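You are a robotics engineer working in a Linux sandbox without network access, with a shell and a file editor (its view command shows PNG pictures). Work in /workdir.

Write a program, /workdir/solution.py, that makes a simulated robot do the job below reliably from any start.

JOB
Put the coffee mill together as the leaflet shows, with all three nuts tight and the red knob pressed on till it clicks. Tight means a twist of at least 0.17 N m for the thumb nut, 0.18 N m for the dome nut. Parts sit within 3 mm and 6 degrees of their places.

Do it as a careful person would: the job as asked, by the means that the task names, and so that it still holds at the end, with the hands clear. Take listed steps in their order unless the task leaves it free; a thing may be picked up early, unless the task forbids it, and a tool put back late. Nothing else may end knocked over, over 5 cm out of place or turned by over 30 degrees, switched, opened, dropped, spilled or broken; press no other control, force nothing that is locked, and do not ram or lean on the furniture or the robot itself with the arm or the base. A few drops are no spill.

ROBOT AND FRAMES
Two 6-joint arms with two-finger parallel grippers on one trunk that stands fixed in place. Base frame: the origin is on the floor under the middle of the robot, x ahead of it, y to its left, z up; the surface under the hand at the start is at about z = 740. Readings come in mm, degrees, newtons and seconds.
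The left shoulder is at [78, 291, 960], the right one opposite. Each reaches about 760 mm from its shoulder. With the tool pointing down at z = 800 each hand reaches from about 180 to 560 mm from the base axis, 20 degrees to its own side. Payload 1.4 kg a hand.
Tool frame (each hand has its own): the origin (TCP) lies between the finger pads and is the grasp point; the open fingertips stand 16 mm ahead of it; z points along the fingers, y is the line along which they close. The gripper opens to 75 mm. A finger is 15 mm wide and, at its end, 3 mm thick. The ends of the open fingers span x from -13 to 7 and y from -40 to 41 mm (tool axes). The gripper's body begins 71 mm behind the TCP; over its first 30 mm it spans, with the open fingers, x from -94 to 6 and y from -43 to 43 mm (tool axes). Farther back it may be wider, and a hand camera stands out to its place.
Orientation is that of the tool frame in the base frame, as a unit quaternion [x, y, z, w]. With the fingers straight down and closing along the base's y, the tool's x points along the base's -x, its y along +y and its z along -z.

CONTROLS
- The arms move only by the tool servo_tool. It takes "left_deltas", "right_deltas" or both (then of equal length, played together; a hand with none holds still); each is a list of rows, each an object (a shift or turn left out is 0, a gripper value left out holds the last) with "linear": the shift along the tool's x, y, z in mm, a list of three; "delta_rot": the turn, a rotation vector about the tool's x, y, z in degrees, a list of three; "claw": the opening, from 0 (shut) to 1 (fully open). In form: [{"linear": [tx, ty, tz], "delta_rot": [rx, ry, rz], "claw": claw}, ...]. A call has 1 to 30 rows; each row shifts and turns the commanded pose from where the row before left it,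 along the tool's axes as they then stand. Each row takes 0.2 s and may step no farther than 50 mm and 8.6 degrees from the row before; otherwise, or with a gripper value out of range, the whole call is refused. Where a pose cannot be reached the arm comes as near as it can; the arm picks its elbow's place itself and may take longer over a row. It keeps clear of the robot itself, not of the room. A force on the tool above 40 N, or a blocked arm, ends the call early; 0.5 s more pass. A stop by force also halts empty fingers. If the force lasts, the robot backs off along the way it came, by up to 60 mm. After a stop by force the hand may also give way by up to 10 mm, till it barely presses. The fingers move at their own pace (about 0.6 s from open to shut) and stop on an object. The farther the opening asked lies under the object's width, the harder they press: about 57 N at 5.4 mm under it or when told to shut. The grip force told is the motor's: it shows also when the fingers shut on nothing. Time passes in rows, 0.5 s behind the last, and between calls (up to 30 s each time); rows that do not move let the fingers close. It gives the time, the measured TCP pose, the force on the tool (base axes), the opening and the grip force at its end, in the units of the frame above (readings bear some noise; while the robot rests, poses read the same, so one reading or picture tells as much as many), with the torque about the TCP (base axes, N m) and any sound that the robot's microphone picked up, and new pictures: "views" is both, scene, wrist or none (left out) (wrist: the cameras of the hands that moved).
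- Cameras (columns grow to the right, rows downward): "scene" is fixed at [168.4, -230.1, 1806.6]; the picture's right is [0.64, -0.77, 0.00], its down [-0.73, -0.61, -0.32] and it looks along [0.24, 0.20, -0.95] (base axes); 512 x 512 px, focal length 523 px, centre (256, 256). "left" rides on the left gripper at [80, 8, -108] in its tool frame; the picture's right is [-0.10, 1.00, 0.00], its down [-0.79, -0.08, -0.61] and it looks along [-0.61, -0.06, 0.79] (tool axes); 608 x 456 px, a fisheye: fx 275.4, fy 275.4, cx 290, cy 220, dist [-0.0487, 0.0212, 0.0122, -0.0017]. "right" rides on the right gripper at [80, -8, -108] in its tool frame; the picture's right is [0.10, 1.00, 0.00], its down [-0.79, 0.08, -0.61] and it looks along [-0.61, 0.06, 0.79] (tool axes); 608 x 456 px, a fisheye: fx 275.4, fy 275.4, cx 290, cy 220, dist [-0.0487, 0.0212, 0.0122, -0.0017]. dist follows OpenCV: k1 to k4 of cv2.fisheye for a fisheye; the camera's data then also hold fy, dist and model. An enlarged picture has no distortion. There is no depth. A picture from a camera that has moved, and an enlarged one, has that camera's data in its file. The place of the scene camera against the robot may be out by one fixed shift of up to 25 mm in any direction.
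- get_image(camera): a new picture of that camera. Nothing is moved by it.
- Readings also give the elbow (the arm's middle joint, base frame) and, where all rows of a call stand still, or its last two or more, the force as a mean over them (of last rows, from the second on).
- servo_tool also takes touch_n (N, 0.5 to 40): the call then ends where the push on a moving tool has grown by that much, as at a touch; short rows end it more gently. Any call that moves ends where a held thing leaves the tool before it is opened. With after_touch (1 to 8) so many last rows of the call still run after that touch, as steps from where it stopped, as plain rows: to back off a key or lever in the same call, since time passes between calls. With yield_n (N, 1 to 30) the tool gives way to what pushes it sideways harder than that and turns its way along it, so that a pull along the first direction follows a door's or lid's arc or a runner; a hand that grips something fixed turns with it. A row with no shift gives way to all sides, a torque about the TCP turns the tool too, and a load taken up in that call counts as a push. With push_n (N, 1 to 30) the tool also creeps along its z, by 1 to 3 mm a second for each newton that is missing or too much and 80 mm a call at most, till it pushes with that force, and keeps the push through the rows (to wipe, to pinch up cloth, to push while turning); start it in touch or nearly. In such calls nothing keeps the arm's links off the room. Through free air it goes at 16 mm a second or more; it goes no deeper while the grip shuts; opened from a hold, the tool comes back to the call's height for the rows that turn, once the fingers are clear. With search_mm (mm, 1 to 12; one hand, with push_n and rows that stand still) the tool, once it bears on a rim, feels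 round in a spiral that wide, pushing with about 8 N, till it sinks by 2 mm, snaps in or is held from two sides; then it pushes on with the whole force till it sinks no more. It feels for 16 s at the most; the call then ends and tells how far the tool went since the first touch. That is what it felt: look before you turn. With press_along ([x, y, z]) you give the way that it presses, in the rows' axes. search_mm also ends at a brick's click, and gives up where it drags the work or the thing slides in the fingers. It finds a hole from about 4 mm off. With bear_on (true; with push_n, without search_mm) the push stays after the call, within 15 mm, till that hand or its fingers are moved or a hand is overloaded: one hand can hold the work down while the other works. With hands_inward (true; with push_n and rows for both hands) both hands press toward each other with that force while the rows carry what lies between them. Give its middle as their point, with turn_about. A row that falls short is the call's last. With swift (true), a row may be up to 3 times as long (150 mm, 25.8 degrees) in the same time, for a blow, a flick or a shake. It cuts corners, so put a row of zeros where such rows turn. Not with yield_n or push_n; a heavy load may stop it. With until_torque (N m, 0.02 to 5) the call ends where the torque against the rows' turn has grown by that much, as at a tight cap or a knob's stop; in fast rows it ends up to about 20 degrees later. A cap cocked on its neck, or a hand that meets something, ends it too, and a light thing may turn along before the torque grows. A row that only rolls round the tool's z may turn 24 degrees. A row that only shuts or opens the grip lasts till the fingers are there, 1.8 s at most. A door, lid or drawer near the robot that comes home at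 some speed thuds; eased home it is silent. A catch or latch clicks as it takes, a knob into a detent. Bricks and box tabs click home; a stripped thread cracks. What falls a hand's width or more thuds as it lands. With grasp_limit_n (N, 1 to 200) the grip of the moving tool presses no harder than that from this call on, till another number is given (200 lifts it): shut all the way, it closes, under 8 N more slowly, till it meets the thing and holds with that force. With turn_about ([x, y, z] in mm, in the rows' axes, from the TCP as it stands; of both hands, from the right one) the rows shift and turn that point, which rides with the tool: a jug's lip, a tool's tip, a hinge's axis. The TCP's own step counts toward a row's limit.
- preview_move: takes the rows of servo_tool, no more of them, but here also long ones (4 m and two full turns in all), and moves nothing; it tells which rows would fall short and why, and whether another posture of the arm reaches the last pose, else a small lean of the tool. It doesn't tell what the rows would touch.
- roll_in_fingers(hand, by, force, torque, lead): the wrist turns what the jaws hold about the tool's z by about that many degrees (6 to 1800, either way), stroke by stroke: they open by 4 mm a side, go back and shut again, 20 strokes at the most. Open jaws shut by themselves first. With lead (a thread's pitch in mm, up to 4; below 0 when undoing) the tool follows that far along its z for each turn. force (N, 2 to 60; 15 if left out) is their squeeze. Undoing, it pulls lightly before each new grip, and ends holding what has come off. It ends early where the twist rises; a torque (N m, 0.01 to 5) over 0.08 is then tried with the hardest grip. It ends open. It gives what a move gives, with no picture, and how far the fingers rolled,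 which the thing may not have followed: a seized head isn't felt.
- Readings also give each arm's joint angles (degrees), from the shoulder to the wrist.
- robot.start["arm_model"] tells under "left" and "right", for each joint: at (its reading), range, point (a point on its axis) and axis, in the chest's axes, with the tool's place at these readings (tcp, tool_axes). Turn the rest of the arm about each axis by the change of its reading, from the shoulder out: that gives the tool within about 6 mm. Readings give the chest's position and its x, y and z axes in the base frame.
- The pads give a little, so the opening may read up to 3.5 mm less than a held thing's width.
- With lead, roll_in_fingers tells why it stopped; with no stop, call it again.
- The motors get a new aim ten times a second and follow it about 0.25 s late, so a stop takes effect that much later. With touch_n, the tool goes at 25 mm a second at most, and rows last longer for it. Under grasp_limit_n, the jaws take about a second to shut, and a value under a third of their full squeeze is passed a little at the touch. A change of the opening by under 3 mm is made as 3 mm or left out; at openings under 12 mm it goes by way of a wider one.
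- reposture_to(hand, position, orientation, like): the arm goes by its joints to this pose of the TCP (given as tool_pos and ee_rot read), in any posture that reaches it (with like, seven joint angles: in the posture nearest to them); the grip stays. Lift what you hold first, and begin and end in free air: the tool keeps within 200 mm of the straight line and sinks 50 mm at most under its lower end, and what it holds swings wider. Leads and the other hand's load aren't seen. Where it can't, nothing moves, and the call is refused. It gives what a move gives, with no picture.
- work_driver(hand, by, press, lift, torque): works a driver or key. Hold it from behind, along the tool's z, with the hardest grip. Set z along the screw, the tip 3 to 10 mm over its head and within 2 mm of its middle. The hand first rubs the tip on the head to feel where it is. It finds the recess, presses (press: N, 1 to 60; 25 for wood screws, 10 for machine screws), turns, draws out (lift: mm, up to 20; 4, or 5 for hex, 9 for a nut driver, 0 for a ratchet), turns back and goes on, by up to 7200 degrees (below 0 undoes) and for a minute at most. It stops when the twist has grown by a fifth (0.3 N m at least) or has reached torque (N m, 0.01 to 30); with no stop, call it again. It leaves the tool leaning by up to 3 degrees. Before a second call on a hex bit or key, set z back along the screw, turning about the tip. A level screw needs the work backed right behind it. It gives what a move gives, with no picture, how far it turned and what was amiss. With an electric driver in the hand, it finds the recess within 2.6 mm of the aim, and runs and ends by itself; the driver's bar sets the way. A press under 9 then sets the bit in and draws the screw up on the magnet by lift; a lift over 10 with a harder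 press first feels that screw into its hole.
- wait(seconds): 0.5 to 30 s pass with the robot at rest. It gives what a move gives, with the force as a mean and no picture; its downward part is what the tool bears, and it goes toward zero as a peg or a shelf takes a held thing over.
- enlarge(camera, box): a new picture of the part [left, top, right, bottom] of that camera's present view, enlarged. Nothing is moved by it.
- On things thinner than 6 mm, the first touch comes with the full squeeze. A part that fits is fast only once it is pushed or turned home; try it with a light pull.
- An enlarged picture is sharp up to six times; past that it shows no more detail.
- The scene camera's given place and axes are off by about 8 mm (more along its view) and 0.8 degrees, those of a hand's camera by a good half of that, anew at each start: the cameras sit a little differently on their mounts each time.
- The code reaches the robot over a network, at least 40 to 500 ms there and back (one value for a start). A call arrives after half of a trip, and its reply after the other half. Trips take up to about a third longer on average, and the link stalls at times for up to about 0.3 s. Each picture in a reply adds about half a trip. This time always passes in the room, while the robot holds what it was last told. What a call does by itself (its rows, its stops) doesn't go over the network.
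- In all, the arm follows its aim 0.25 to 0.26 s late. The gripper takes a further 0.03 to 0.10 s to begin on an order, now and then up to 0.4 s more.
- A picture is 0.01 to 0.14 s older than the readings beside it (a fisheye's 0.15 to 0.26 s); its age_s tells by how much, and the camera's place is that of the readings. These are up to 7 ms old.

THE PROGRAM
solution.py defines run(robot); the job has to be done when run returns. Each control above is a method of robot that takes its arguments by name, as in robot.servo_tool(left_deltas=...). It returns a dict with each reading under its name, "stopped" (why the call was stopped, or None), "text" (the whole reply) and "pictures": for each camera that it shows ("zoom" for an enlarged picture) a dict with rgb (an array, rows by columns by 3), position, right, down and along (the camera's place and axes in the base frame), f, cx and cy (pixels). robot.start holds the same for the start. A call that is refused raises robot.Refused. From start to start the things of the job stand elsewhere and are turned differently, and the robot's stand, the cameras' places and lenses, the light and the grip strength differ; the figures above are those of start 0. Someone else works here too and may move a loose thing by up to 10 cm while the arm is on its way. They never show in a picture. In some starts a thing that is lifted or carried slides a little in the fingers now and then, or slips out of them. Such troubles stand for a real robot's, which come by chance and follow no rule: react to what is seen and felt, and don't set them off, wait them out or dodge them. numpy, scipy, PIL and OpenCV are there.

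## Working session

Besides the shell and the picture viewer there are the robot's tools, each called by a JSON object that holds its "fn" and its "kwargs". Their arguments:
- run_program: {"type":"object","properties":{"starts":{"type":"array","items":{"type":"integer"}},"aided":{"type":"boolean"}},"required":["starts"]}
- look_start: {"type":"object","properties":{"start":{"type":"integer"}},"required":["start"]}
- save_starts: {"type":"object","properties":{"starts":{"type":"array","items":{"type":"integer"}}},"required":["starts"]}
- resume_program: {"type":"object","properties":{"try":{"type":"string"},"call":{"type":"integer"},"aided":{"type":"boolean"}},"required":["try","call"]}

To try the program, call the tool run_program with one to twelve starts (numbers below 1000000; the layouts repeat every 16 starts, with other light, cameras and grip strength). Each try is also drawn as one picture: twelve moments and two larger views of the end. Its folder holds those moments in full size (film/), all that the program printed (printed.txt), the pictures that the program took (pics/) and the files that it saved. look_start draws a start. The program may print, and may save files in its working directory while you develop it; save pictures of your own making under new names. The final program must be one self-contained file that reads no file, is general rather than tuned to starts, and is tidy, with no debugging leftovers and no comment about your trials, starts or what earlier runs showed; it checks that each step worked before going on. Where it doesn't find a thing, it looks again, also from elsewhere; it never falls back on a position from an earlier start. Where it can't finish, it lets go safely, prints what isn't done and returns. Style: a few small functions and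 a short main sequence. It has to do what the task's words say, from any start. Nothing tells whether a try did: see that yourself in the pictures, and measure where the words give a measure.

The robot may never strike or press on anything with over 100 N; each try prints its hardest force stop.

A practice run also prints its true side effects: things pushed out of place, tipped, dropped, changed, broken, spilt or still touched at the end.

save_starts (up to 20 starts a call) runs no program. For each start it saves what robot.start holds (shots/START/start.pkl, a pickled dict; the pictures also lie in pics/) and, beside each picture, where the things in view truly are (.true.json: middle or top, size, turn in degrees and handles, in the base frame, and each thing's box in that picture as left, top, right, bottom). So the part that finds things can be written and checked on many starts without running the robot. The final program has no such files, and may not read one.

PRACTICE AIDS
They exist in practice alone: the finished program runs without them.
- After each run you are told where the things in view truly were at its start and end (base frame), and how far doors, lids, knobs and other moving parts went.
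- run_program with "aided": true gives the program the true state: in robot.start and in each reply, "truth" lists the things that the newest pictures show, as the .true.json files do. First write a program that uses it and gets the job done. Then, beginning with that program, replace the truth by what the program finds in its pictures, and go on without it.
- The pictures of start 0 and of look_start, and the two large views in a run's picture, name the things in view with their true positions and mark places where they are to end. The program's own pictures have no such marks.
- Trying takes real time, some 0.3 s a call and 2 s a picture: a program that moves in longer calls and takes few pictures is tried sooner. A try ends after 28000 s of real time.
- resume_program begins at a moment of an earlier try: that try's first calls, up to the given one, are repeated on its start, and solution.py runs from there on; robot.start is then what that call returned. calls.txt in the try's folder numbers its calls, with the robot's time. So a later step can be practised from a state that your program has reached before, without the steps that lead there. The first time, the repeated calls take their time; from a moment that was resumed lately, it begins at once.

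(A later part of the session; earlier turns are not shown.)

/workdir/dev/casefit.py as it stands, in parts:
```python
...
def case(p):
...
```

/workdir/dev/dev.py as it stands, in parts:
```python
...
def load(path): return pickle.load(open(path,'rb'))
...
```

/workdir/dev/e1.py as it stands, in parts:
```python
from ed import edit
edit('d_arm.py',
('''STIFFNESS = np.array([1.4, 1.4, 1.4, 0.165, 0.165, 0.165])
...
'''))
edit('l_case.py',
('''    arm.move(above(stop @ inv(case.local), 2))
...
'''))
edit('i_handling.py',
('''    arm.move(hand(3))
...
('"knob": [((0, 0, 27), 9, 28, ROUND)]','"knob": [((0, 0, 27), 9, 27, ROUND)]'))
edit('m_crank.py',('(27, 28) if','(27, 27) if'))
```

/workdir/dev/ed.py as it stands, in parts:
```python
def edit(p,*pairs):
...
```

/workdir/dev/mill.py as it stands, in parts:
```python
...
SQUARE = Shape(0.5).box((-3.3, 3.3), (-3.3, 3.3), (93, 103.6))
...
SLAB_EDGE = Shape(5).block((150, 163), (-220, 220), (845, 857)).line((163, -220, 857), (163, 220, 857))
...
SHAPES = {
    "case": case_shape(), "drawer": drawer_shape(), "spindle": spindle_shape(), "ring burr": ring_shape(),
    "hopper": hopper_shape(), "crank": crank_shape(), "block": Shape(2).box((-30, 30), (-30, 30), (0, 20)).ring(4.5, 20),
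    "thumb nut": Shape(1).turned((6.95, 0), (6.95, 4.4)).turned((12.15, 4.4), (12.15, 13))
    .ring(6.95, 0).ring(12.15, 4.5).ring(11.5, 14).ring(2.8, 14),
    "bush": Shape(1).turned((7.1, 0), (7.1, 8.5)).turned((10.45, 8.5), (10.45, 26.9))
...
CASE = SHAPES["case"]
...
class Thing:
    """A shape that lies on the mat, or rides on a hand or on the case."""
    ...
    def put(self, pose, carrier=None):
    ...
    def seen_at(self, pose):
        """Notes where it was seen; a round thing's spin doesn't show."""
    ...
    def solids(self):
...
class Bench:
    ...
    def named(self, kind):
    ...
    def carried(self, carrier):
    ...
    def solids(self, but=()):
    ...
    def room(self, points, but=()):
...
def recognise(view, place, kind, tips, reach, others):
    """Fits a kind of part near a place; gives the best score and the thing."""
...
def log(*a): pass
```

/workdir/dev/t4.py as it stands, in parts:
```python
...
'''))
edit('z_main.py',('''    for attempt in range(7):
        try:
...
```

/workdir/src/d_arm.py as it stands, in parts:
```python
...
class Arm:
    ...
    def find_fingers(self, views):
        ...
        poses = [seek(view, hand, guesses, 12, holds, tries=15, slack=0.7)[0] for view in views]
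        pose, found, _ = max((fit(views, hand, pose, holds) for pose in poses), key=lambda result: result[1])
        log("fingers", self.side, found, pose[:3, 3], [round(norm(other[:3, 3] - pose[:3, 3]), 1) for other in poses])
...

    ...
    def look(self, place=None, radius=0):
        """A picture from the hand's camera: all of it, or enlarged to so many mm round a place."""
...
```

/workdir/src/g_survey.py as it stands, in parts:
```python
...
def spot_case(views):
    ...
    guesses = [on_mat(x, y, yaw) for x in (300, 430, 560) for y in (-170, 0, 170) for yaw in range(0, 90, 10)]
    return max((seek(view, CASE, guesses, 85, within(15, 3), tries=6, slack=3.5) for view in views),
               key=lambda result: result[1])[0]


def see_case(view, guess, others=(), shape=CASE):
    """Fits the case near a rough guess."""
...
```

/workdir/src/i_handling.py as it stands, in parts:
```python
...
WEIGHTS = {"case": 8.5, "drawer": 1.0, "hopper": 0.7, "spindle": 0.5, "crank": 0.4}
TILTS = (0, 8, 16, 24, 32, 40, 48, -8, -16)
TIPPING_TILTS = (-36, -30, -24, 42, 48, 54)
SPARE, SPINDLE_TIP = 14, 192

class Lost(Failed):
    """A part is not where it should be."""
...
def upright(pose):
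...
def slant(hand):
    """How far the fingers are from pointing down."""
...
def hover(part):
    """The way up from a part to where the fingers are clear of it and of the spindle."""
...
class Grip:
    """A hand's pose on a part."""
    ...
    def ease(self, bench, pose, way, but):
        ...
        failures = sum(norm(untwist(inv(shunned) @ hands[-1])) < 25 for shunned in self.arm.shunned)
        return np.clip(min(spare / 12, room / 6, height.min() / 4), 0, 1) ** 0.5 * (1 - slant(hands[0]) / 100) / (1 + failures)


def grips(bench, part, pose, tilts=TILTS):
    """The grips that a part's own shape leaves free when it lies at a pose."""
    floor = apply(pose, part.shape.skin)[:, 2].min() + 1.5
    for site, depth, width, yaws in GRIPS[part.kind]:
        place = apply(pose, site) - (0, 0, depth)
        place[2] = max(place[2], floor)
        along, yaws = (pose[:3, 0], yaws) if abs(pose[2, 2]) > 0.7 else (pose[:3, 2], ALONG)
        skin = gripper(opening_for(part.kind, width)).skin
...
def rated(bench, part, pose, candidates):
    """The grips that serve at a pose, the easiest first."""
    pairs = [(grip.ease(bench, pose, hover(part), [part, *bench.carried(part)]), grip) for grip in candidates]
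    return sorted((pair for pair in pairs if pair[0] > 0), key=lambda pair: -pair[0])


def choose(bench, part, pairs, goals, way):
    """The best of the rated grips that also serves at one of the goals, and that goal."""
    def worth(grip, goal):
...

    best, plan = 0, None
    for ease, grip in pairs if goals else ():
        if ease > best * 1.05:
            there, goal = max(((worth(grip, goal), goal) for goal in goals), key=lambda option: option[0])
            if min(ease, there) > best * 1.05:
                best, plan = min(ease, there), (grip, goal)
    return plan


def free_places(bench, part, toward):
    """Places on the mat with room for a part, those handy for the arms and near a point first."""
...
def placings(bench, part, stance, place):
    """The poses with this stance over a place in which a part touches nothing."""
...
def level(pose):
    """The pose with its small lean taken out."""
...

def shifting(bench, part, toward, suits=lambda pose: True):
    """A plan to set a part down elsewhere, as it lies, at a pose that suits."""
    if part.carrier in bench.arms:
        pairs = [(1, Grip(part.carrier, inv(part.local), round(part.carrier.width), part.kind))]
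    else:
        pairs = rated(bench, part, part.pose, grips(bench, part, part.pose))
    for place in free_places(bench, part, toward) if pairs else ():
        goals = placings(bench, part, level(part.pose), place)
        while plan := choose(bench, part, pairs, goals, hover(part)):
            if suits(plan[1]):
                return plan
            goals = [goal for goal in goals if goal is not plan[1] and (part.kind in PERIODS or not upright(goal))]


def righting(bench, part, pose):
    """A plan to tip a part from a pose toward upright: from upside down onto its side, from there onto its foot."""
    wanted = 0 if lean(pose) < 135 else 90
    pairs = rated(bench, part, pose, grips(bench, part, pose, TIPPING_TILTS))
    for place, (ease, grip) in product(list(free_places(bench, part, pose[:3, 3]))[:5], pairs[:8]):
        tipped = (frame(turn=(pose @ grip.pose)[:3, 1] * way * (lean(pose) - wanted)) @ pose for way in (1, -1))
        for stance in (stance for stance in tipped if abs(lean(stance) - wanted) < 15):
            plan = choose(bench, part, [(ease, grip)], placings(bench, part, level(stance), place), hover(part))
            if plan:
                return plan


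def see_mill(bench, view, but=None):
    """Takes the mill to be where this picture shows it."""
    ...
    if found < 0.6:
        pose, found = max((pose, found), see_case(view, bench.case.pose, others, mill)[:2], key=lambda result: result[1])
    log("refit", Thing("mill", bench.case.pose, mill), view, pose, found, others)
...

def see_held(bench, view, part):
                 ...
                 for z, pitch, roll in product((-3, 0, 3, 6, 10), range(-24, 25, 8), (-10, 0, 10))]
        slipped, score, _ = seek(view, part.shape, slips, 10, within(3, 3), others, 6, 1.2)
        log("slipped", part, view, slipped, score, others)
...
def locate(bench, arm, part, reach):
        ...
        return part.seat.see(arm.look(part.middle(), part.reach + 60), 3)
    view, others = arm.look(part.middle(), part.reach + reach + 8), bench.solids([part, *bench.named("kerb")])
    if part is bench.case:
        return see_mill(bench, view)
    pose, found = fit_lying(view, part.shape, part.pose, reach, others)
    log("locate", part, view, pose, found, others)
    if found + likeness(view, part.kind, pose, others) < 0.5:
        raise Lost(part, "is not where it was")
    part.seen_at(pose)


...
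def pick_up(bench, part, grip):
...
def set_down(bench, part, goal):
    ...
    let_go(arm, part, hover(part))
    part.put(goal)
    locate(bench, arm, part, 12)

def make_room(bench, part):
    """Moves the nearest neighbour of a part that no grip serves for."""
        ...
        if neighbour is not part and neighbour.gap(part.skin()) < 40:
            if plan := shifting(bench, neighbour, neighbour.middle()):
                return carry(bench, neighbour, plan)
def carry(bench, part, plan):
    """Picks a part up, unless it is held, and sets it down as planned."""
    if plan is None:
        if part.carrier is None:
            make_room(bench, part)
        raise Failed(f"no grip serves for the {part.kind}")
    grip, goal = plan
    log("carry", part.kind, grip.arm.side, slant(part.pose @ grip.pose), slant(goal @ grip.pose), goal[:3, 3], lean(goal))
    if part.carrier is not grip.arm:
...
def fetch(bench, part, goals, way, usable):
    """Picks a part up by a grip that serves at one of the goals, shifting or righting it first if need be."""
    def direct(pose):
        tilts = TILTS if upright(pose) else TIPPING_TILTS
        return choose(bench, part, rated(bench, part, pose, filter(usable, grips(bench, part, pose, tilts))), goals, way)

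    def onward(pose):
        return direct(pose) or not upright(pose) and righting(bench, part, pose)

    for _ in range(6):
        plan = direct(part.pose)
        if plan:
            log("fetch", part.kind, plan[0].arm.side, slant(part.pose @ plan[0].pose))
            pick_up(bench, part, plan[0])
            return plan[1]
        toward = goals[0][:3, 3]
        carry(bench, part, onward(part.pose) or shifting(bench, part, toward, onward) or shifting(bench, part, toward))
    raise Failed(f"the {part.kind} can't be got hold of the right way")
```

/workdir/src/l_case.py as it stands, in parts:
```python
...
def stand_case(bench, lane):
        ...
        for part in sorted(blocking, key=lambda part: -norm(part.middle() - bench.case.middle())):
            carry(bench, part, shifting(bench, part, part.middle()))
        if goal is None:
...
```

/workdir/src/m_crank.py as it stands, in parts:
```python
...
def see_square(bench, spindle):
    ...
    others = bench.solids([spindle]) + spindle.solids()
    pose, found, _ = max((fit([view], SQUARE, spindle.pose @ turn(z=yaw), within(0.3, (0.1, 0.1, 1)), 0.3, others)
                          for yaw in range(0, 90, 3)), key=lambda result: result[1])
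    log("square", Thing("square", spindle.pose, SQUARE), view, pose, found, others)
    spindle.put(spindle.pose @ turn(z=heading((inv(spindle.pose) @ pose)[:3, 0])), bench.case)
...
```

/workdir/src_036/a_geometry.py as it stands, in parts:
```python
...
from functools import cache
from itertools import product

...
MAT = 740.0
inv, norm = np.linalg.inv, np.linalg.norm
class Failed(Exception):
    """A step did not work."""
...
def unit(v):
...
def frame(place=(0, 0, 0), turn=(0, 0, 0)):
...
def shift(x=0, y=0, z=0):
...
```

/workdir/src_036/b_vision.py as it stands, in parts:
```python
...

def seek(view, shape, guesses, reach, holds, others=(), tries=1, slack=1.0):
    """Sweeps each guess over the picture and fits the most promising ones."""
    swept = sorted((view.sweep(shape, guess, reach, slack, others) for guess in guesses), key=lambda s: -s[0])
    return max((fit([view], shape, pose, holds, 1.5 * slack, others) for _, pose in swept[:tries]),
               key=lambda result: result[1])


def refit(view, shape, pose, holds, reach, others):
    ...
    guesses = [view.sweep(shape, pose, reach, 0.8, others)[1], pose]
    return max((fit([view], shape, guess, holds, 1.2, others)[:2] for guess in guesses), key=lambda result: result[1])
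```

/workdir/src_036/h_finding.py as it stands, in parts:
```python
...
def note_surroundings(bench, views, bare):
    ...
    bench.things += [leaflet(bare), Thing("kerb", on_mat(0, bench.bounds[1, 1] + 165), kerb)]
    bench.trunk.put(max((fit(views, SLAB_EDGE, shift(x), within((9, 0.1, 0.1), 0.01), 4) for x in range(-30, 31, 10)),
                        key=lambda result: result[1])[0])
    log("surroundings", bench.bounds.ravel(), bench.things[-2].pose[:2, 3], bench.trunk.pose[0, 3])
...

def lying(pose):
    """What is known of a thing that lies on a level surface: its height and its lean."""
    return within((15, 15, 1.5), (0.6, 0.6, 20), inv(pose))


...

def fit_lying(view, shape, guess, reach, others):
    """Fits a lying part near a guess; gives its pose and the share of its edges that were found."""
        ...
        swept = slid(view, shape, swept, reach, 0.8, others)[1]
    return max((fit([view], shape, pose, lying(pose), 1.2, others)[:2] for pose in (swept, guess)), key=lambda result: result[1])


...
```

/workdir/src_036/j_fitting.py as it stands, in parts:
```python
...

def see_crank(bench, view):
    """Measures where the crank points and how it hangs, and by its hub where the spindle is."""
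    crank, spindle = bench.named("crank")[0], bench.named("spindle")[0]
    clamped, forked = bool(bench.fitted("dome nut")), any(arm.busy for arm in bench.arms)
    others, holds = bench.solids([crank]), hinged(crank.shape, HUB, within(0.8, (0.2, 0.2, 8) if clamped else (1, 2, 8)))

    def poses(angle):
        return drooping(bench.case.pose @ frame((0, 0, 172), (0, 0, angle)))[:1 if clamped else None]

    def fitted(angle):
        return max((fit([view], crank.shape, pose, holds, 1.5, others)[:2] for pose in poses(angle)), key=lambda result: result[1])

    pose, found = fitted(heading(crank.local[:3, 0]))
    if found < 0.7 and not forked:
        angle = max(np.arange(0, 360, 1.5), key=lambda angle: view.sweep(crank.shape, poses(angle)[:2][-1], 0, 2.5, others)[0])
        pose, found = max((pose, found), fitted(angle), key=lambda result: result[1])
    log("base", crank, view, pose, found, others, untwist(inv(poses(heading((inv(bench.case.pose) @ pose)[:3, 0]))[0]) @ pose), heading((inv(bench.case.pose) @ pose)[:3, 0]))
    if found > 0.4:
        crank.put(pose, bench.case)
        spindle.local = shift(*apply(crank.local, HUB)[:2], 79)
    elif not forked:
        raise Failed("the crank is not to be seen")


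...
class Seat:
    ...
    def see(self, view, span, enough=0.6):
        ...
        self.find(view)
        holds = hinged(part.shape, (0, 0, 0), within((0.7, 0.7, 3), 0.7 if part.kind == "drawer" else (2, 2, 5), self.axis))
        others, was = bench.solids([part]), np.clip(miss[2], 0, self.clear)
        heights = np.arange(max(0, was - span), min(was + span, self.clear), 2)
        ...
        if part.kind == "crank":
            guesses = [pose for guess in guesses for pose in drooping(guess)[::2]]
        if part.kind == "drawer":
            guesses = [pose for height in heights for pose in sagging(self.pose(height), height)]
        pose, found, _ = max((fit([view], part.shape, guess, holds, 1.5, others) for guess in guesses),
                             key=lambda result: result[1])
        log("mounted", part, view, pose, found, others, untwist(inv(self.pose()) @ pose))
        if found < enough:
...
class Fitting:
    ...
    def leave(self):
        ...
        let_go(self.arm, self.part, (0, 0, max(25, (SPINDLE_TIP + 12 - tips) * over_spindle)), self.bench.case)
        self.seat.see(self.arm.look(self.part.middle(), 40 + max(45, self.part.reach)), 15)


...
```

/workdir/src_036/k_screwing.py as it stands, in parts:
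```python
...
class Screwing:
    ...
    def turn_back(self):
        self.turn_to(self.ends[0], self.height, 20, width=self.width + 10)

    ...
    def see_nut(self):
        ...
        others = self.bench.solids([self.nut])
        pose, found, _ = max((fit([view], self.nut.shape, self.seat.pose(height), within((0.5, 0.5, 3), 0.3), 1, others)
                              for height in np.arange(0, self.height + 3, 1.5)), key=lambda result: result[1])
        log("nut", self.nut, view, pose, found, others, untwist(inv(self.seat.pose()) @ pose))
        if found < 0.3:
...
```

```bash
cd /workdir/dev; cat > e2.py <<'E'
from ed import edit
edit('a_geometry.py',('from itertools import product','from itertools import islice, product'))
edit('h_finding.py',
('''def lying(pose):
    """What is known of a thing that lies on a level surface: its height and its lean."""
    return within((15, 15, 1.5), (0.6, 0.6, 20), inv(pose))
''','''def lying(pose, height=1.5):
    """What is known of a thing that lies on a level surface: its height and its lean."""
    return within((15, 15, height), (0.6, 0.6, 20), inv(pose))
'''),
('''def fit_lying(view, shape, guess, reach, others):''','''def fit_lying(view, shape, guess, reach, others, height=1.5):'''),
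('''    return max((fit([view], shape, pose, lying(pose), 1.2, others)[:2] for pose in (swept, guess)), key=lambda result: result[1])
''','''    return best(fit([view], shape, pose, lying(pose, height), 1.2, others) for pose in (swept, guess))
'''))
edit('b_vision.py',
('''def seek(view,''','''def best(fits):
    """The pose of the fit that found the most edges, and their share."""
    return max(fits, key=lambda fitted: fitted[1])[:2]


def likeliest(view, shape, guesses, count, others, slack=1.5):
    """The guesses whose outlines lie best on the picture as they are."""
    return sorted(guesses, key=lambda guess: -view.sweep(shape, guess, 0, slack, others)[0])[:count]


def seek(view,'''),
('''    return max((fit([view], shape, pose, holds, 1.5 * slack, others) for _, pose in swept[:tries]),
               key=lambda result: result[1])
''','''    return best(fit([view], shape, pose, holds, 1.5 * slack, others) for _, pose in swept[:tries])
'''),
('''    return max((fit([view], shape, guess, holds, 1.2, others)[:2] for guess in guesses), key=lambda result: result[1])''',
'''    return best(fit([view], shape, guess, holds, 1.2, others) for guess in guesses)'''))
edit('d_arm.py',('''pose, found, _ = max((fit(views, hand, pose, holds) for pose in poses), key=lambda result: result[1])''','''pose, found = best(fit(views, hand, pose, holds) for pose in poses)'''))
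edit('g_survey.py',('''    return max((seek(view, CASE, guesses, 85, within(15, 3), tries=6, slack=3.5) for view in views),
               key=lambda result: result[1])[0]''','''    return best(seek(view, CASE, guesses, 85, within(15, 3), tries=6, slack=3.5) for view in views)[0]'''))
edit('h_finding.py',('''    bench.trunk.put(max((fit(views, SLAB_EDGE, shift(x), within((9, 0.1, 0.1), 0.01), 4) for x in range(-30, 31, 10)),
                        key=lambda result: result[1])[0])''','''    bench.trunk.put(best(fit(views, SLAB_EDGE, shift(x), within((9, 0.1, 0.1), 0.01), 4) for x in range(-30, 31, 10))[0])'''))
edit('i_handling.py',
('TILTS = (0, 8, 16, 24, 32, 40, 48, -8, -16)','TILTS = (0, 8, 16, 24, 32, 40, 48, -8, -16, -24, -32)'),
('SPARE, SPINDLE_TIP = 14, 192','SPARE, SPINDLE_TIP, EASY = 14, 192, 0.35'),
('''/ (1 + failures)

''','''/ (1 + failures)

    def sight(self, bench, pose, way, but):
        """Less than 1 if something would stand between the camera and the part, on the way or at the end."""
        hand = pose @ self.pose
        eye = apply(hand, self.arm.mount[:3, 3])
        clear = [bench.room(np.linspace(eye + back, hand[:3, 3], 14)[2:-2], but) > 0 for back in (way, 0)]
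        return np.where(clear, 1, (0.4, 0.6)).prod()

'''),
('''    pairs = [(grip.ease(bench, pose, hover(part), [part, *bench.carried(part)]), grip) for grip in candidates]
    return sorted((pair for pair in pairs if pair[0] > 0), key=lambda pair: -pair[0])


def choose(bench, part, pairs, goals, way):''','''    setting = (bench, pose, hover(part), [part, *bench.carried(part)])
    pairs = [(ease * grip.sight(*setting), grip) for grip in candidates if (ease := grip.ease(*setting)) > 0]
    return sorted(pairs, key=lambda pair: -pair[0])


def choose(bench, part, pairs, goals, way, least=0):'''),
('''    best, plan = 0, None
    for ease, grip in pairs if goals else ():
        if ease > best * 1.05:
            there, goal = max(((worth(grip, goal), goal) for goal in goals), key=lambda option: option[0])
            if min(ease, there) > best * 1.05:
                best, plan = min(ease, there), (grip, goal)
    return plan
''','''    plan = None
    for ease, grip in pairs if goals else ():
        if ease > least:
            there, goal = max(((worth(grip, goal), goal) for goal in goals), key=lambda option: option[0])
            if there > least:
                least, plan, grip.worth = 1.05 * min(ease, there), (grip, goal), (round(ease, 2), round(there, 2))
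    return plan
'''),
('''def shifting(bench, part, toward, suits=lambda pose: True):
    """A plan to set a part down elsewhere, as it lies, at a pose that suits."""
    if part.carrier in bench.arms:
        pairs = [(1, Grip(part.carrier, inv(part.local), round(part.carrier.width), part.kind))]
    else:
        pairs = rated(bench, part, part.pose, grips(bench, part, part.pose))
    for place in free_places(bench, part, toward) if pairs else ():
        goals = placings(bench, part, level(part.pose), place)
        while plan := choose(bench, part, pairs, goals, hover(part)):
            if suits(plan[1]):
                return plan
            goals = [goal for goal in goals if goal is not plan[1] and (part.kind in PERIODS or not upright(goal))]
''','''def at_rest(part, pose):
    """The pose into which a part settles on the mat from this one."""
    tip = min(np.abs(LOOKS[part.kind][2]) - lean(pose), key=abs)
    pose = about(apply(pose, part.centre), unit(np.cross((0, 0, 1), pose[:3, 2])) * tip) @ pose
    return above(pose, MAT - apply(pose, part.shape.skin)[:, 2].min())


def shiftings(bench, part, toward, least=0):
    """Plans to set a part down elsewhere, as it lies."""
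    if part.carrier in bench.arms:
        pairs = [(1, Grip(part.carrier, inv(part.local), round(part.carrier.width), part.kind))]
    else:
        pairs = rated(bench, part, part.pose, grips(bench, part, part.pose))
    for place in free_places(bench, part, toward) if pairs else ():
        goals = placings(bench, part, at_rest(part, part.pose), place)
        while plan := choose(bench, part, pairs, goals, hover(part), least):
            yield plan
            goals = [goal for goal in goals if norm(untwist(inv(goal) @ plan[1])[3:]) > 30
                     and (part.kind in PERIODS or not upright(goal))]


def shifting(bench, part):
    """A plan to set a part down on free ground nearby."""
    return next(shiftings(bench, part, part.middle()), None)
'''),
('''    wanted = 0 if lean(pose) < 135 else 90
    pairs = rated(bench, part, pose, grips(bench, part, pose, TIPPING_TILTS))
    for place, (ease, grip) in product(list(free_places(bench, part, pose[:3, 3]))[:5], pairs[:8]):
        tipped = (frame(turn=(pose @ grip.pose)[:3, 1] * way * (lean(pose) - wanted)) @ pose for way in (1, -1))
        for stance in (stance for stance in tipped if abs(lean(stance) - wanted) < 15):
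            plan = choose(bench, part, [(ease, grip)], placings(bench, part, level(stance), place), hover(part))
            if plan:
                return plan
''','''    wanted = 0 if lean(pose) < 135 else 90
    pairs = rated(bench, part, pose, grips(bench, part, pose, TIPPING_TILTS))
    for place, short, (ease, grip) in product(islice(free_places(bench, part, pose[:3, 3]), 3), (0, 9, 18), pairs[:8]):
        tipped = (frame(turn=(pose @ grip.pose)[:3, 1] * way * (lean(pose) - wanted - short)) @ pose for way in (1, -1))
        for stance in (stance for stance in tipped if abs(lean(stance) - wanted) < 20):
            if plan := choose(bench, part, [(ease, grip)], placings(bench, part, stance, place), hover(part), 0.1):
                return plan
'''),
('''        pose, found = max((pose, found), see_case(view, bench.case.pose, others, mill)[:2], key=lambda result: result[1])''',
'''        pose, found = best([(pose, found), see_case(view, bench.case.pose, others, mill)])'''),
('slipped, score, _ = seek(','slipped, score = seek('),
('''    view, others = arm.look(part.middle(), part.reach + reach + 8), bench.solids([part, *bench.named("kerb")])
    if part is bench.case:
        return see_mill(bench, view)
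    pose, found = fit_lying(view, part.shape, part.pose, reach, others)
    log("locate", part, view, pose, found, others)
    if found + likeness(view, part.kind, pose, others) < 0.5:
        raise Lost(part, "is not where it was")
    part.seen_at(pose)
''','''    view, others = arm.look(part.middle(), part.reach + reach + 8), bench.solids([part, *bench.named("kerb"), *bench.named("leaflet")])
    if part is bench.case:
        return see_mill(bench, view)
    height = 1.5 + slant(arm.pose) / 16
    pose, found = fit_lying(view, part.shape, part.pose, reach, others, height)
    if found < 0.8:
        pose, found = best([(pose, found), refit(view, part.shape, part.pose, lying(part.pose, height), reach, others)])
    if part.kind == "ring burr":
        spins = (pose @ turn(z=yaw) for yaw in range(-90, 90, 6))
        pose, found = best(fit([view], part.shape, spin, lying(spin, height), 1, others) for spin in spins)
    log("locate", part, view, pose, found, others)
    if found + likeness(view, part.kind, pose, others) > 0.5:
        part.seen_at(pose)
    elif likeness(view, part.kind, part.pose, others) > -1:
        raise Lost(part, "is not where it was")
'''),
('''    part.put(goal)
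    locate''','''    part.put(at_rest(part, goal))
    locate'''),
('shifting(bench, neighbour, neighbour.middle())','shifting(bench, neighbour)'),
('''        if part.carrier is None:
            make_room(bench, part)
        raise Failed(f"no grip serves for the {part.kind}")
''','''        if part.carrier is None:
            make_room(bench, part)
            raise Lost(part, "lies where no grip serves")
        raise Failed(f"there is no place to set the {part.kind} down")
'''),
('''    def direct(pose):
        tilts = TILTS if upright(pose) else TIPPING_TILTS
        return choose(bench, part, rated(bench, part, pose, filter(usable, grips(bench, part, pose, tilts))), goals, way)

    def onward(pose):
        return direct(pose) or not upright(pose) and righting(bench, part, pose)

    for _ in range(6):
        plan = direct(part.pose)
        if plan:
            log("fetch", part.kind, plan[0].arm.side, slant(part.pose @ plan[0].pose))
            pick_up(bench, part, plan[0])
            return plan[1]
        toward = goals[0][:3, 3]
        carry(bench, part, onward(part.pose) or shifting(bench, part, toward, onward) or shifting(bench, part, toward))
''','''    def onward(pose, least):
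        pairs = rated(bench, part, pose, filter(usable, grips(bench, part, pose, TILTS if upright(pose) else TIPPING_TILTS)))
        return choose(bench, part, pairs, goals, way, least) or not upright(pose) and righting(bench, part, pose)

    def next_move(least):
        detours = islice(shiftings(bench, part, goals[0][:3, 3], least), 24)
        return onward(part.pose, least) or next((plan for plan in detours if onward(plan[1], least)), None)

    for count in range(5):
        plan = next_move(EASY * (count == 0)) or next_move(0) or next(shiftings(bench, part, goals[0][:3, 3]), None)
        if plan and any(plan[1] is goal for goal in goals):
            log("fetch", part.kind, plan[0].arm.side, slant(part.pose @ plan[0].pose), plan[0].worth)
            pick_up(bench, part, plan[0])
            return plan[1]
        carry(bench, part, plan)
'''))
edit('l_case.py',('shifting(bench, part, part.middle())','shifting(bench, part)'))
edit('z_main.py',('shifting(bench, part, part.middle())','shifting(bench, part)'))
edit('j_fitting.py',
('''def see_crank(bench, view):
    """Measures where the crank points and how it hangs, and by its hub where the spindle is."""
    crank, spindle = bench.named("crank")[0], bench.named("spindle")[0]
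    clamped, forked = bool(bench.fitted("dome nut")), any(arm.busy for arm in bench.arms)
    others, holds = bench.solids([crank]), hinged(crank.shape, HUB, within(0.8, (0.2, 0.2, 8) if clamped else (1, 2, 8)))

    def poses(angle):
        return drooping(bench.case.pose @ frame((0, 0, 172), (0, 0, angle)))[:1 if clamped else None]

    def fitted(angle):
        return max((fit([view], crank.shape, pose, holds, 1.5, others)[:2] for pose in poses(angle)), key=lambda result: result[1])

    pose, found = fitted(heading(crank.local[:3, 0]))
    if found < 0.7 and not forked:
        angle = max(np.arange(0, 360, 1.5), key=lambda angle: view.sweep(crank.shape, poses(angle)[:2][-1], 0, 2.5, others)[0])
        pose, found = max((pose, found), fitted(angle), key=lambda result: result[1])
    log("base", crank, view, pose, found, others, untwist(inv(poses(heading((inv(bench.case.pose) @ pose)[:3, 0]))[0]) @ pose), heading((inv(bench.case.pose) @ pose)[:3, 0]))
    if found > 0.4:
        crank.put(pose, bench.case)
        spindle.local = shift(*apply(crank.local, HUB)[:2], 79)
    elif not forked:
        raise Failed("the crank is not to be seen")
''','''def see_crank(bench, view, span=12):
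    """Measures where the crank points and how it hangs, and by its hub where the spindle is; tells whether it was seen."""
    crank, spindle, clamped = bench.named("crank")[0], bench.named("spindle")[0], bool(bench.fitted("dome nut"))
    knobs = [knob for knob in bench.carried(crank) if knob.seat.reached()]
    shape, others = Shape().add(crank.shape), bench.solids([crank, *knobs])
    for knob in knobs:
        shape.add(knob.shape, shift(82, 0, knob.local[2, 3]))
    holds = hinged(shape, HUB, within(0.8, (0.2, 0.2, 8) if clamped else (1, 2, 8)))

    def poses(turns):
        hubs = (bench.case.pose @ frame((0, 0, 172), (0, 0, heading(crank.local[:3, 0]) + by)) for by in turns)
        return [pose for hub in hubs for pose in drooping(hub)[:1 if clamped else None]]

    fits = [fit([view], shape, pose, holds, 1.5, others) for pose in poses([0])]
    if best(fits)[1] < 0.8 and not any(arm.busy for arm in bench.arms):
        guesses = likeliest(view, shape, poses(np.arange(-span, span, 1.5)), 4, others, 2)
        fits += [fit([view], shape, pose, holds, 1.5, others) for pose in guesses]
    pose, found = best(fits)
    log("base", Thing("crank", crank.pose, shape), view, pose, found, others, untwist(inv(poses([0])[0]) @ pose), heading((inv(bench.case.pose) @ pose)[:3, 0]))
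    if found > 0.4:
        crank.put(pose, bench.case)
        spindle.local = shift(*apply(crank.local, HUB)[:2], 79)
    return found > 0.4
'''),
('''        holds = hinged(part.shape, (0, 0, 0), within((0.7, 0.7, 3), 0.7 if part.kind == "drawer" else (2, 2, 5), self.axis))
''','''        aside, turns = 2 if part.kind == "knob" else 0.7, 0.7 if part.kind == "drawer" else (2, 2, 5)
        holds = hinged(part.shape, (0, 0, 0), within((aside, aside, 3), turns, self.axis))
'''),
('''            guesses = [pose for guess in guesses for pose in drooping(guess)[::2]]
''','''            guesses = [pose for guess, by in product(guesses, range(-10, 11, 2)) for pose in drooping(guess @ turn(z=by))]
            guesses = likeliest(view, part.shape, guesses, 12, others)
'''),
('''        pose, found, _ = max((fit([view], part.shape, guess, holds, 1.5, others) for guess in guesses),
                             key=lambda result: result[1])
''','''        pose, found = best(fit([view], part.shape, guess, holds, 1.5, others) for guess in guesses)
'''),
('''        self.seat.see(self.arm.look(self.part.middle(), 40 + max(45, self.part.reach)), 15)
''','''        self.seat.see(self.arm.look(self.part.middle(), 40 + max(45, self.part.reach)), 15)
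'''))
edit('k_screwing.py',
('''        pose, found, _ = max((fit([view], self.nut.shape, self.seat.pose(height), within((0.5, 0.5, 3), 0.3), 1, others)
                              for height in np.arange(0, self.height + 3, 1.5)), key=lambda result: result[1])
''','''        pose, found = best(fit([view], self.nut.shape, self.seat.pose(height), within((0.5, 0.5, 3), 0.3), 1, others)
                           for height in np.arange(0, self.height + 3, 1.5))
'''),
('self.turn_to(self.ends[0], self.height, 20, width','self.turn_to(self.ends[0], self.height, 16, width'))
edit('m_crank.py',
('''    pose, found, _ = max((fit([view], SQUARE, spindle.pose @ turn(z=yaw), within(0.3, (0.1, 0.1, 1)), 0.3, others)
                          for yaw in range(0, 90, 3)), key=lambda result: result[1])
''','''    pose, found = best(fit([view], SQUARE, spindle.pose @ turn(z=yaw), within(0.3, (0.1, 0.1, 1)), 0.3, others)
                       for yaw in range(0, 90, 3))
'''),
('''    see_mill(bench, view)
    see_crank(bench, view)
    return heading''','''    see_mill(bench, view)
    if not see_crank(bench, view, 180):
        raise Failed("the crank is not to be seen")
    return heading'''))
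E
python e2.py && python build.py && grep -n "best" ../src/*.py | grep -v "best(" ; cat mock.py
```

```text
../src/b_vision.py:190:        best = (peaks * (b - self.noise).clip(1e-4, 0.12) ** 0.8 * np.exp(-0.5 * (steps / width) ** 2)).argmax(1)
../src/b_vision.py:191:        a, b, c, peak = (table[np.arange(len(best)), best] for table in (a, b, c, peaks))
../src/b_vision.py:193:        return steps[best] + peak * 0.5 * (a - c) / np.minimum(a - 2 * b + c, -1e-6), clear
../src/b_vision.py:209:        """Slides the outline over the picture by up to reach mm; gives the best score and pose."""
../src/b_vision.py:277:    """The guesses whose outlines lie best on the picture as they are."""
../src/h_finding.py:141:    """Fits a kind of part near a place; gives the best score and the thing."""
../src/i_handling.py:113:    """The best of the rated grips that also serves at one of the goals, and that goal."""
../src/l_case.py:54:    """The best pose for the case, with a lane for the drawer or handy for the nuts, and what is in the way."""
../src/l_case.py:68:    best = (50, None, [])
../src/l_case.py:70:        if effort < best[0]:
../src/l_case.py:73:            if cost < best[0] and (not lane or drawer_fits(bench, case)):
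../src/l_case.py:74:                best = (cost, case if moves else None, [thing for thing, blocks in zip(things, blocking) if blocks])
../src/l_case.py:75:    if best[0] == 50:
../src/l_case.py:77:    return best[1:]
"""kinematic mock: checks the planning logic on the saved layouts"""
import os; os.environ['OMP_NUM_THREADS']=os.environ['OPENBLAS_NUM_THREADS']='1'
from dev import *
import dev, lay
class Mock:
    class Refused(Exception): pass
    def __init__(s,S):
        s.start=load(f'/workdir/shots/{S}/start.pkl'); s.r=dict(s.start); s.r['text']=''; s.r['stopped']=None; s.t=0; s.expect=0; s.b=None; s.hits=set()
        s.T={k:frame(s.start[k+'_tool_pos'],Rotation.from_quat(s.start[k+'_ee_rot']).as_rotvec(degrees=True)) for k in SIDES}
    def reply(s):
        for k in SIDES:
            T=s.T[k]; a=[a for a in s.b.arms if a.side==k][0]; q=inverse(k,T); T=forward(k,q+a.sag(q+a.sag(q+a.sag(q)))) if a.load[1] else T
            s.r[k+'_tool_pos']=T[:3,3]; s.r[k+'_ee_rot']=Rotation.from_matrix(T[:3,:3]).as_quat(); s.r[k+'_ft_torque']=[0,0,.4]
        return dict(s.r)
    def reposture_to(s,**k): s.t+=1.5; return s.reply()
    def servo_tool(s,**k):
        s.t+=.7
        for side in SIDES:
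            a=[a for a in s.b.arms if a.side==side][0]
            for row in k.get(side+'_deltas',[]):
                s.t+=.2
                if 'claw' in row: s.r[side+'_grip_width']=max(row['claw']*75,s.expect if row['claw']*75<s.expect else 0)
                if 'linear' in row:
                    s.T[side]=s.T[side]@frame(row['linear'],row['delta_rot']); q=inverse(side,s.T[side])
                    if leeway(q)<0: s.hits.add(('LIMIT',side))
                    elif CHECK:
                        q=q+a.sag(q+a.sag(q+a.sag(q))); H=a.hand(q); load=s.b.carried(a); P=apply(H,gripper(round(s.r[side+'_grip_width'])).skin)
                        for t in s.b.things:
                            if t in load: continue
                            g=t.gap(P)
                            if g<-1.5 and not(t.kind=='crank' and s.r[side+'_grip_width']<31 and norm(apply(inv(t.pose),H[:3,3])[:2])>50) and not(t.kind in('thumb nut','dome nut','drawer') and t.carrier) and not(t is s.b.case and s.r[side+'_grip_width']>40 and abs(apply(inv(t.pose),H[:3,3])[2]-110)<15): s.hits.add(('hand',t.kind,round(g)))
                            for l in load:
                                if t.carrier is None and t is not s.b.case and t.gap(apply(H@l.local,l.shape.skin))<0: s.hits.add((l.kind,t.kind))
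        return s.reply()
CHECK=len(sys.argv)>2
def layout(S,arms,robot):
    ts=lay.things(S); back={v:k for k,v in NAMES.items()}
    t=[t for t in ts if t['name']=='mill case'][0]; b=Bench(arms,true_pose('case',t)); robot.b=b
    LY=frame((0,0,12.9),(0,78,0))@shift(z=-20)
    for t in ts:
        k=back.get(t['name'])
        if k=='knob': b.things.append(Thing(k,resting(k,(*t['centre'][:2],MAT),t['yaw']+90,78)))
        elif k and k!='case': b.things.append(Thing(k,true_pose(k,t)))
        elif t['name']=='spindle rest': b.things.append(Thing('block',true_pose('b',t)))
    if not b.named('block'): b.things.append(Thing('block',on_mat(535,-128)))
    bx,by=b.named('block')[0].pose[:2,3]; mid=by+150; fx=bx+65
    b.things.append(Thing('leaflet',on_mat(fx,mid+54*(S==2)),Shape().solid([(x,y,z) for x,z in((0,0),(-4,8),(130,268),(195,0)) for y in(-215,215)])))
    b.bounds=np.array([[max(158,fx-400),mid-325],[fx+195,mid+325]])
    b.things.append(Thing('kerb',on_mat(0,mid+325+165),Shape().block((100,800),(-150,150),(0,50))))
    return b
def go(S):
    mill.FRICTION=np.full(6,.01)
    robot=Mock(S); Arm.find_fingers=lambda s:None
    arms=[Arm(robot,s) for s in SIDES]; b=layout(S,arms,robot)
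    def look(s,*a): robot.t+=.5
    Arm.look=look
    for n in('locate','see_mill','see_spindle','see_square','see_crank','find_case'): setattr(mill,n,lambda *a:None)
    mill.see_held=lambda *a:1
    def see(s,view,span,*a):
        s.part.put(s.part.pose,s.base if s.part.kind=='knob' else b.case)
        if s.part.kind=='crank': s.part.put(drooping(s.pose(0,yaw=s.miss()[5]))[2],b.case)
    Seat.see=see
    def see_nut(s):
        s.nut.put(s.seat.pose(s.height),b.case)
        if s.nut.kind=='dome nut' and s.height<1: c=b.named('crank')[0]; c.local=frame((0,0,172),(0,0,heading(c.local[:3,0])))
    Screwing.see_nut=see_nut
    def take_(bench,part,grip): robot.expect=0; grip.arm.jaws(grip.opening); robot.expect=grip.width; take(bench,part,grip)
    mill.take=take_
    if not hasattr(Fitting,'hand0'):
        Fitting.hand0=Fitting.hand; Fitting.hand=lambda s,h,*a,**k: s.hand0(max(h,0),*a,**k)
    out=[]
    def lg(tag,*a):
        if tag=='stand': out.append(f'STAND{np.round(a[0]).astype(int)}{a[1]:.0f}{"=" if a[2] else ""}{a[3]}')
        if tag=='carry': out.append(f'carry:{a[0]}/{a[1][0]}{a[2]:.0f}>{a[3]:.0f}@{np.round(a[4][:2]).astype(int)}')
        if tag=='fetch': out.append(f'{a[0][:5]}/{a[1][0]}{a[2]:.0f}')
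        if tag=='skim': out.append(f'skim/{a[0][0]}{a[2]:.0f}x{a[1]}')
        if tag=='push': out.append(f'push/{a[0][0]}{a[1]:.0f}^{a[2]:.0f}')
        if tag=='press': b.arms[0].clicks=b.arms[1].clicks=1
        if tag=='steadying': out.append(f'hold{a[0][0]:.2f}')
        if tag=='crank' and abs(a[1])>5: out.append(f'crank{a[1]:.0f}')
        if tag=='ends': out.append(f'<{a[0][0]-a[0][1]}>')
        if tag=='route' and a[1]>0: out.append(f'route{a[1]}!{a[2]:.2f}')
    mill.log=lg; t0=time.process_time()
    for a in arms: a.follow(swing(a.joints,lookout(a)))
    for kind,step in (mill.STEPS+((None,None),))[:int(os.environ.get('N',99))]:
        if kind and not [p for p in b.loose() if p.kind==kind]: out.append('no '+kind); continue
        try: assemble(b,kind,step) if kind else last_touches(b)
        except Failed as e: out.append('!!'+str(e)+str([f.name for f in traceback.extract_tb(e.__traceback__)][1:])); break
        if robot.hits: out.append('HIT'+str(sorted(robot.hits))); robot.hits=set()
    print(S,' '.join(out),f'| sim {robot.t:.0f} cpu {time.process_time()-t0:.0f}',flush=True)
if __name__=='__main__':
    for S in eval(sys.argv[1]): go(S)
```

```bash
cd /workdir/dev; cat > e3.py <<'E'
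from ed import edit
edit('b_vision.py',
('''        best = (peaks * (b''','''        nearest = (peaks * (b'''),
('table[np.arange(len(best)), best]','table[np.arange(len(nearest)), nearest]'),
('return steps[best] +','return steps[nearest] +'))
edit('l_case.py',
('''    best = (50, None, [])
''','''    least, plan = 50, None
'''),
('if effort < best[0]:','if effort < least:'),
('if cost < best[0] and','if cost < least and'),
('''                best = (cost, case if moves else None, [thing for thing, blocks in zip(things, blocking) if blocks])
    if best[0] == 50:
        raise Failed("there is no good place for the case")
    return best[1:]
''','''                least, plan = cost, (case if moves else None, [thing for thing, blocks in zip(things, blocking) if blocks])
    if plan is None:
        raise Failed("there is no good place for the case")
    return plan
'''))
edit('j_fitting.py',
('''    knobs = [knob for knob in bench.carried(crank) if knob.seat.reached()]
    shape, others = Shape().add(crank.shape), bench.solids([crank, *knobs])
    for knob in knobs:
        shape.add(knob.shape, shift(82, 0, knob.local[2, 3]))
''','''    shape, others = Shape().add(crank.shape), bench.solids([crank, *bench.fitted("knob")])
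    for knob in bench.fitted("knob"):
        shape.add(knob.shape, knob.seat.local)
'''))
edit('i_handling.py',('plan = next_move(EASY * (count == 0)) or next_move(0)','plan = count == 0 and next_move(EASY) or next_move(0)'))
E
python e3.py; python build.py
sed -i "s/setattr(mill,n,lambda \*a:None)/setattr(mill,n,lambda *a:True)/; s|out.append(f'{a\[0\]\[:5\]}/{a\[1\]\[0\]}{a\[2\]:.0f}')|out.append(f'{a[0][:5]}/{a[1][0]}{a[2]:.0f}:{min(a[3]):.2f}')|" mock.py; grep -n "fetch" mock.py
(python mock.py '(7,11,14,8,3,15,5,10)' c > mock_a.txt 2>&1 &) 
cat > t_marg.py <<'E'
from rep import *
S=load('set.pkl'); K=['dome nut','bush','collar','thumb nut']
class A: pass
for run,n,kind,v,pose,others,mt in S:
    if kind not in K[:2]: continue
    v.arm=A(); v.arm.mat_tint=mt
    p=np.r_[apply(pose,SHAPES[kind].middle())[:2],MAT]
    sc={k:recognise(v,p,k,(0,),25,others)[0] for k in K}
    print(run,n,kind[:4],' '.join(f'{k[:4]} {s:.2f}' for k,s in sc.items()),flush=True)
E
python t_marg.py | sort -k3,3 | cut -c1-90
```

```text
75:        if tag=='fetch': out.append(f'{a[0][:5]}/{a[1][0]}{a[2]:.0f}:{min(a[3]):.2f}')
034_start16 88 bush dome 0.48 bush 0.99 coll 0.30 thum 0.08
034_start18 79 bush dome 0.52 bush 0.96 coll 0.34 thum 0.10
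034_start19 63 bush dome 0.37 bush 0.94 coll 0.33 thum 0.12
034_start21 85 bush dome 0.36 bush 0.94 coll 0.34 thum 0.13
034_start25 79 bush dome 0.54 bush 0.99 coll 0.25 thum 0.06
034_start26 65 bush dome 0.49 bush 0.95 coll 0.27 thum 0.06
034_start28 77 bush dome 0.34 bush 0.95 coll 0.32 thum 0.00
034_start30 88 bush dome 0.35 bush 0.93 coll 0.29 thum 0.04
036_start17 68 bush dome 0.63 bush 0.64 coll 0.25 thum 0.18
036_start20 87 bush dome 0.58 bush 0.99 coll 0.46 thum 0.05
036_start22 81 bush dome 0.34 bush 0.95 coll 0.35 thum 0.05
036_start23 77 bush dome 0.41 bush 0.95 coll 0.26 thum 0.16
036_start24 75 bush dome 0.45 bush 0.95 coll 0.24 thum 0.07
036_start27 73 bush dome 0.47 bush 0.99 coll 0.27 thum 0.11
036_start29 73 bush dome 0.35 bush 0.94 coll 0.30 thum 0.01
036_start31 77 bush dome 0.40 bush 0.93 coll 0.26 thum 0.16
036_start35 103 bush dome 0.42 bush 0.97 coll 0.36 thum 0.11
036_start46 84 bush dome 0.41 bush 0.94 coll 0.32 thum 0.07
034_start16 75 dome dome 0.73 bush 0.53 coll 0.42 thum 0.07
034_start16 77 dome dome 0.72 bush 0.50 coll 0.34 thum -0.12
034_start18 69 dome dome 0.69 bush 0.66 coll 0.43 thum 0.20
034_start18 71 dome dome 0.68 bush 0.55 coll 0.30 thum 0.14
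034_start19 79 dome dome 0.84 bush 0.45 coll 0.40 thum 0.03
034_start21 71 dome dome 0.76 bush 0.62 coll 0.45 thum -0.02
034_start25 63 dome dome 0.94 bush 0.37 coll 0.36 thum 0.10
034_start26 59 dome dome 0.89 bush 0.55 coll 0.38 thum 0.10
034_start28 71 dome dome 0.80 bush 0.66 coll 0.44 thum 0.16
034_start30 71 dome dome 0.84 bush 0.48 coll 0.36 thum 0.07
036_start20 61 dome dome 0.77 bush 0.63 coll 0.34 thum 0.02
036_start22 70 dome dome 0.87 bush 0.50 coll 0.32 thum 0.07
036_start23 73 dome dome 0.72 bush 0.54 coll 0.36 thum 0.09
036_start23 75 dome dome 0.71 bush 0.48 coll 0.29 thum 0.03
036_start24 69 dome dome 0.74 bush 0.57 coll 0.30 thum 0.15
036_start24 71 dome dome 0.75 bush 0.51 coll 0.33 thum 0.17
036_start29 71 dome dome 0.85 bush 0.57 coll 0.42 thum 0.16
036_start31 59 dome dome 0.60 bush 0.55 coll 0.38 thum 0.13
036_start31 61 dome dome 0.61 bush 0.56 coll 0.36 thum 0.10
036_start35 73 dome dome 0.79 bush 0.50 coll 0.28 thum 0.08
036_start46 73 dome dome 0.94 bush 0.49 coll 0.36 thum 0.01
```

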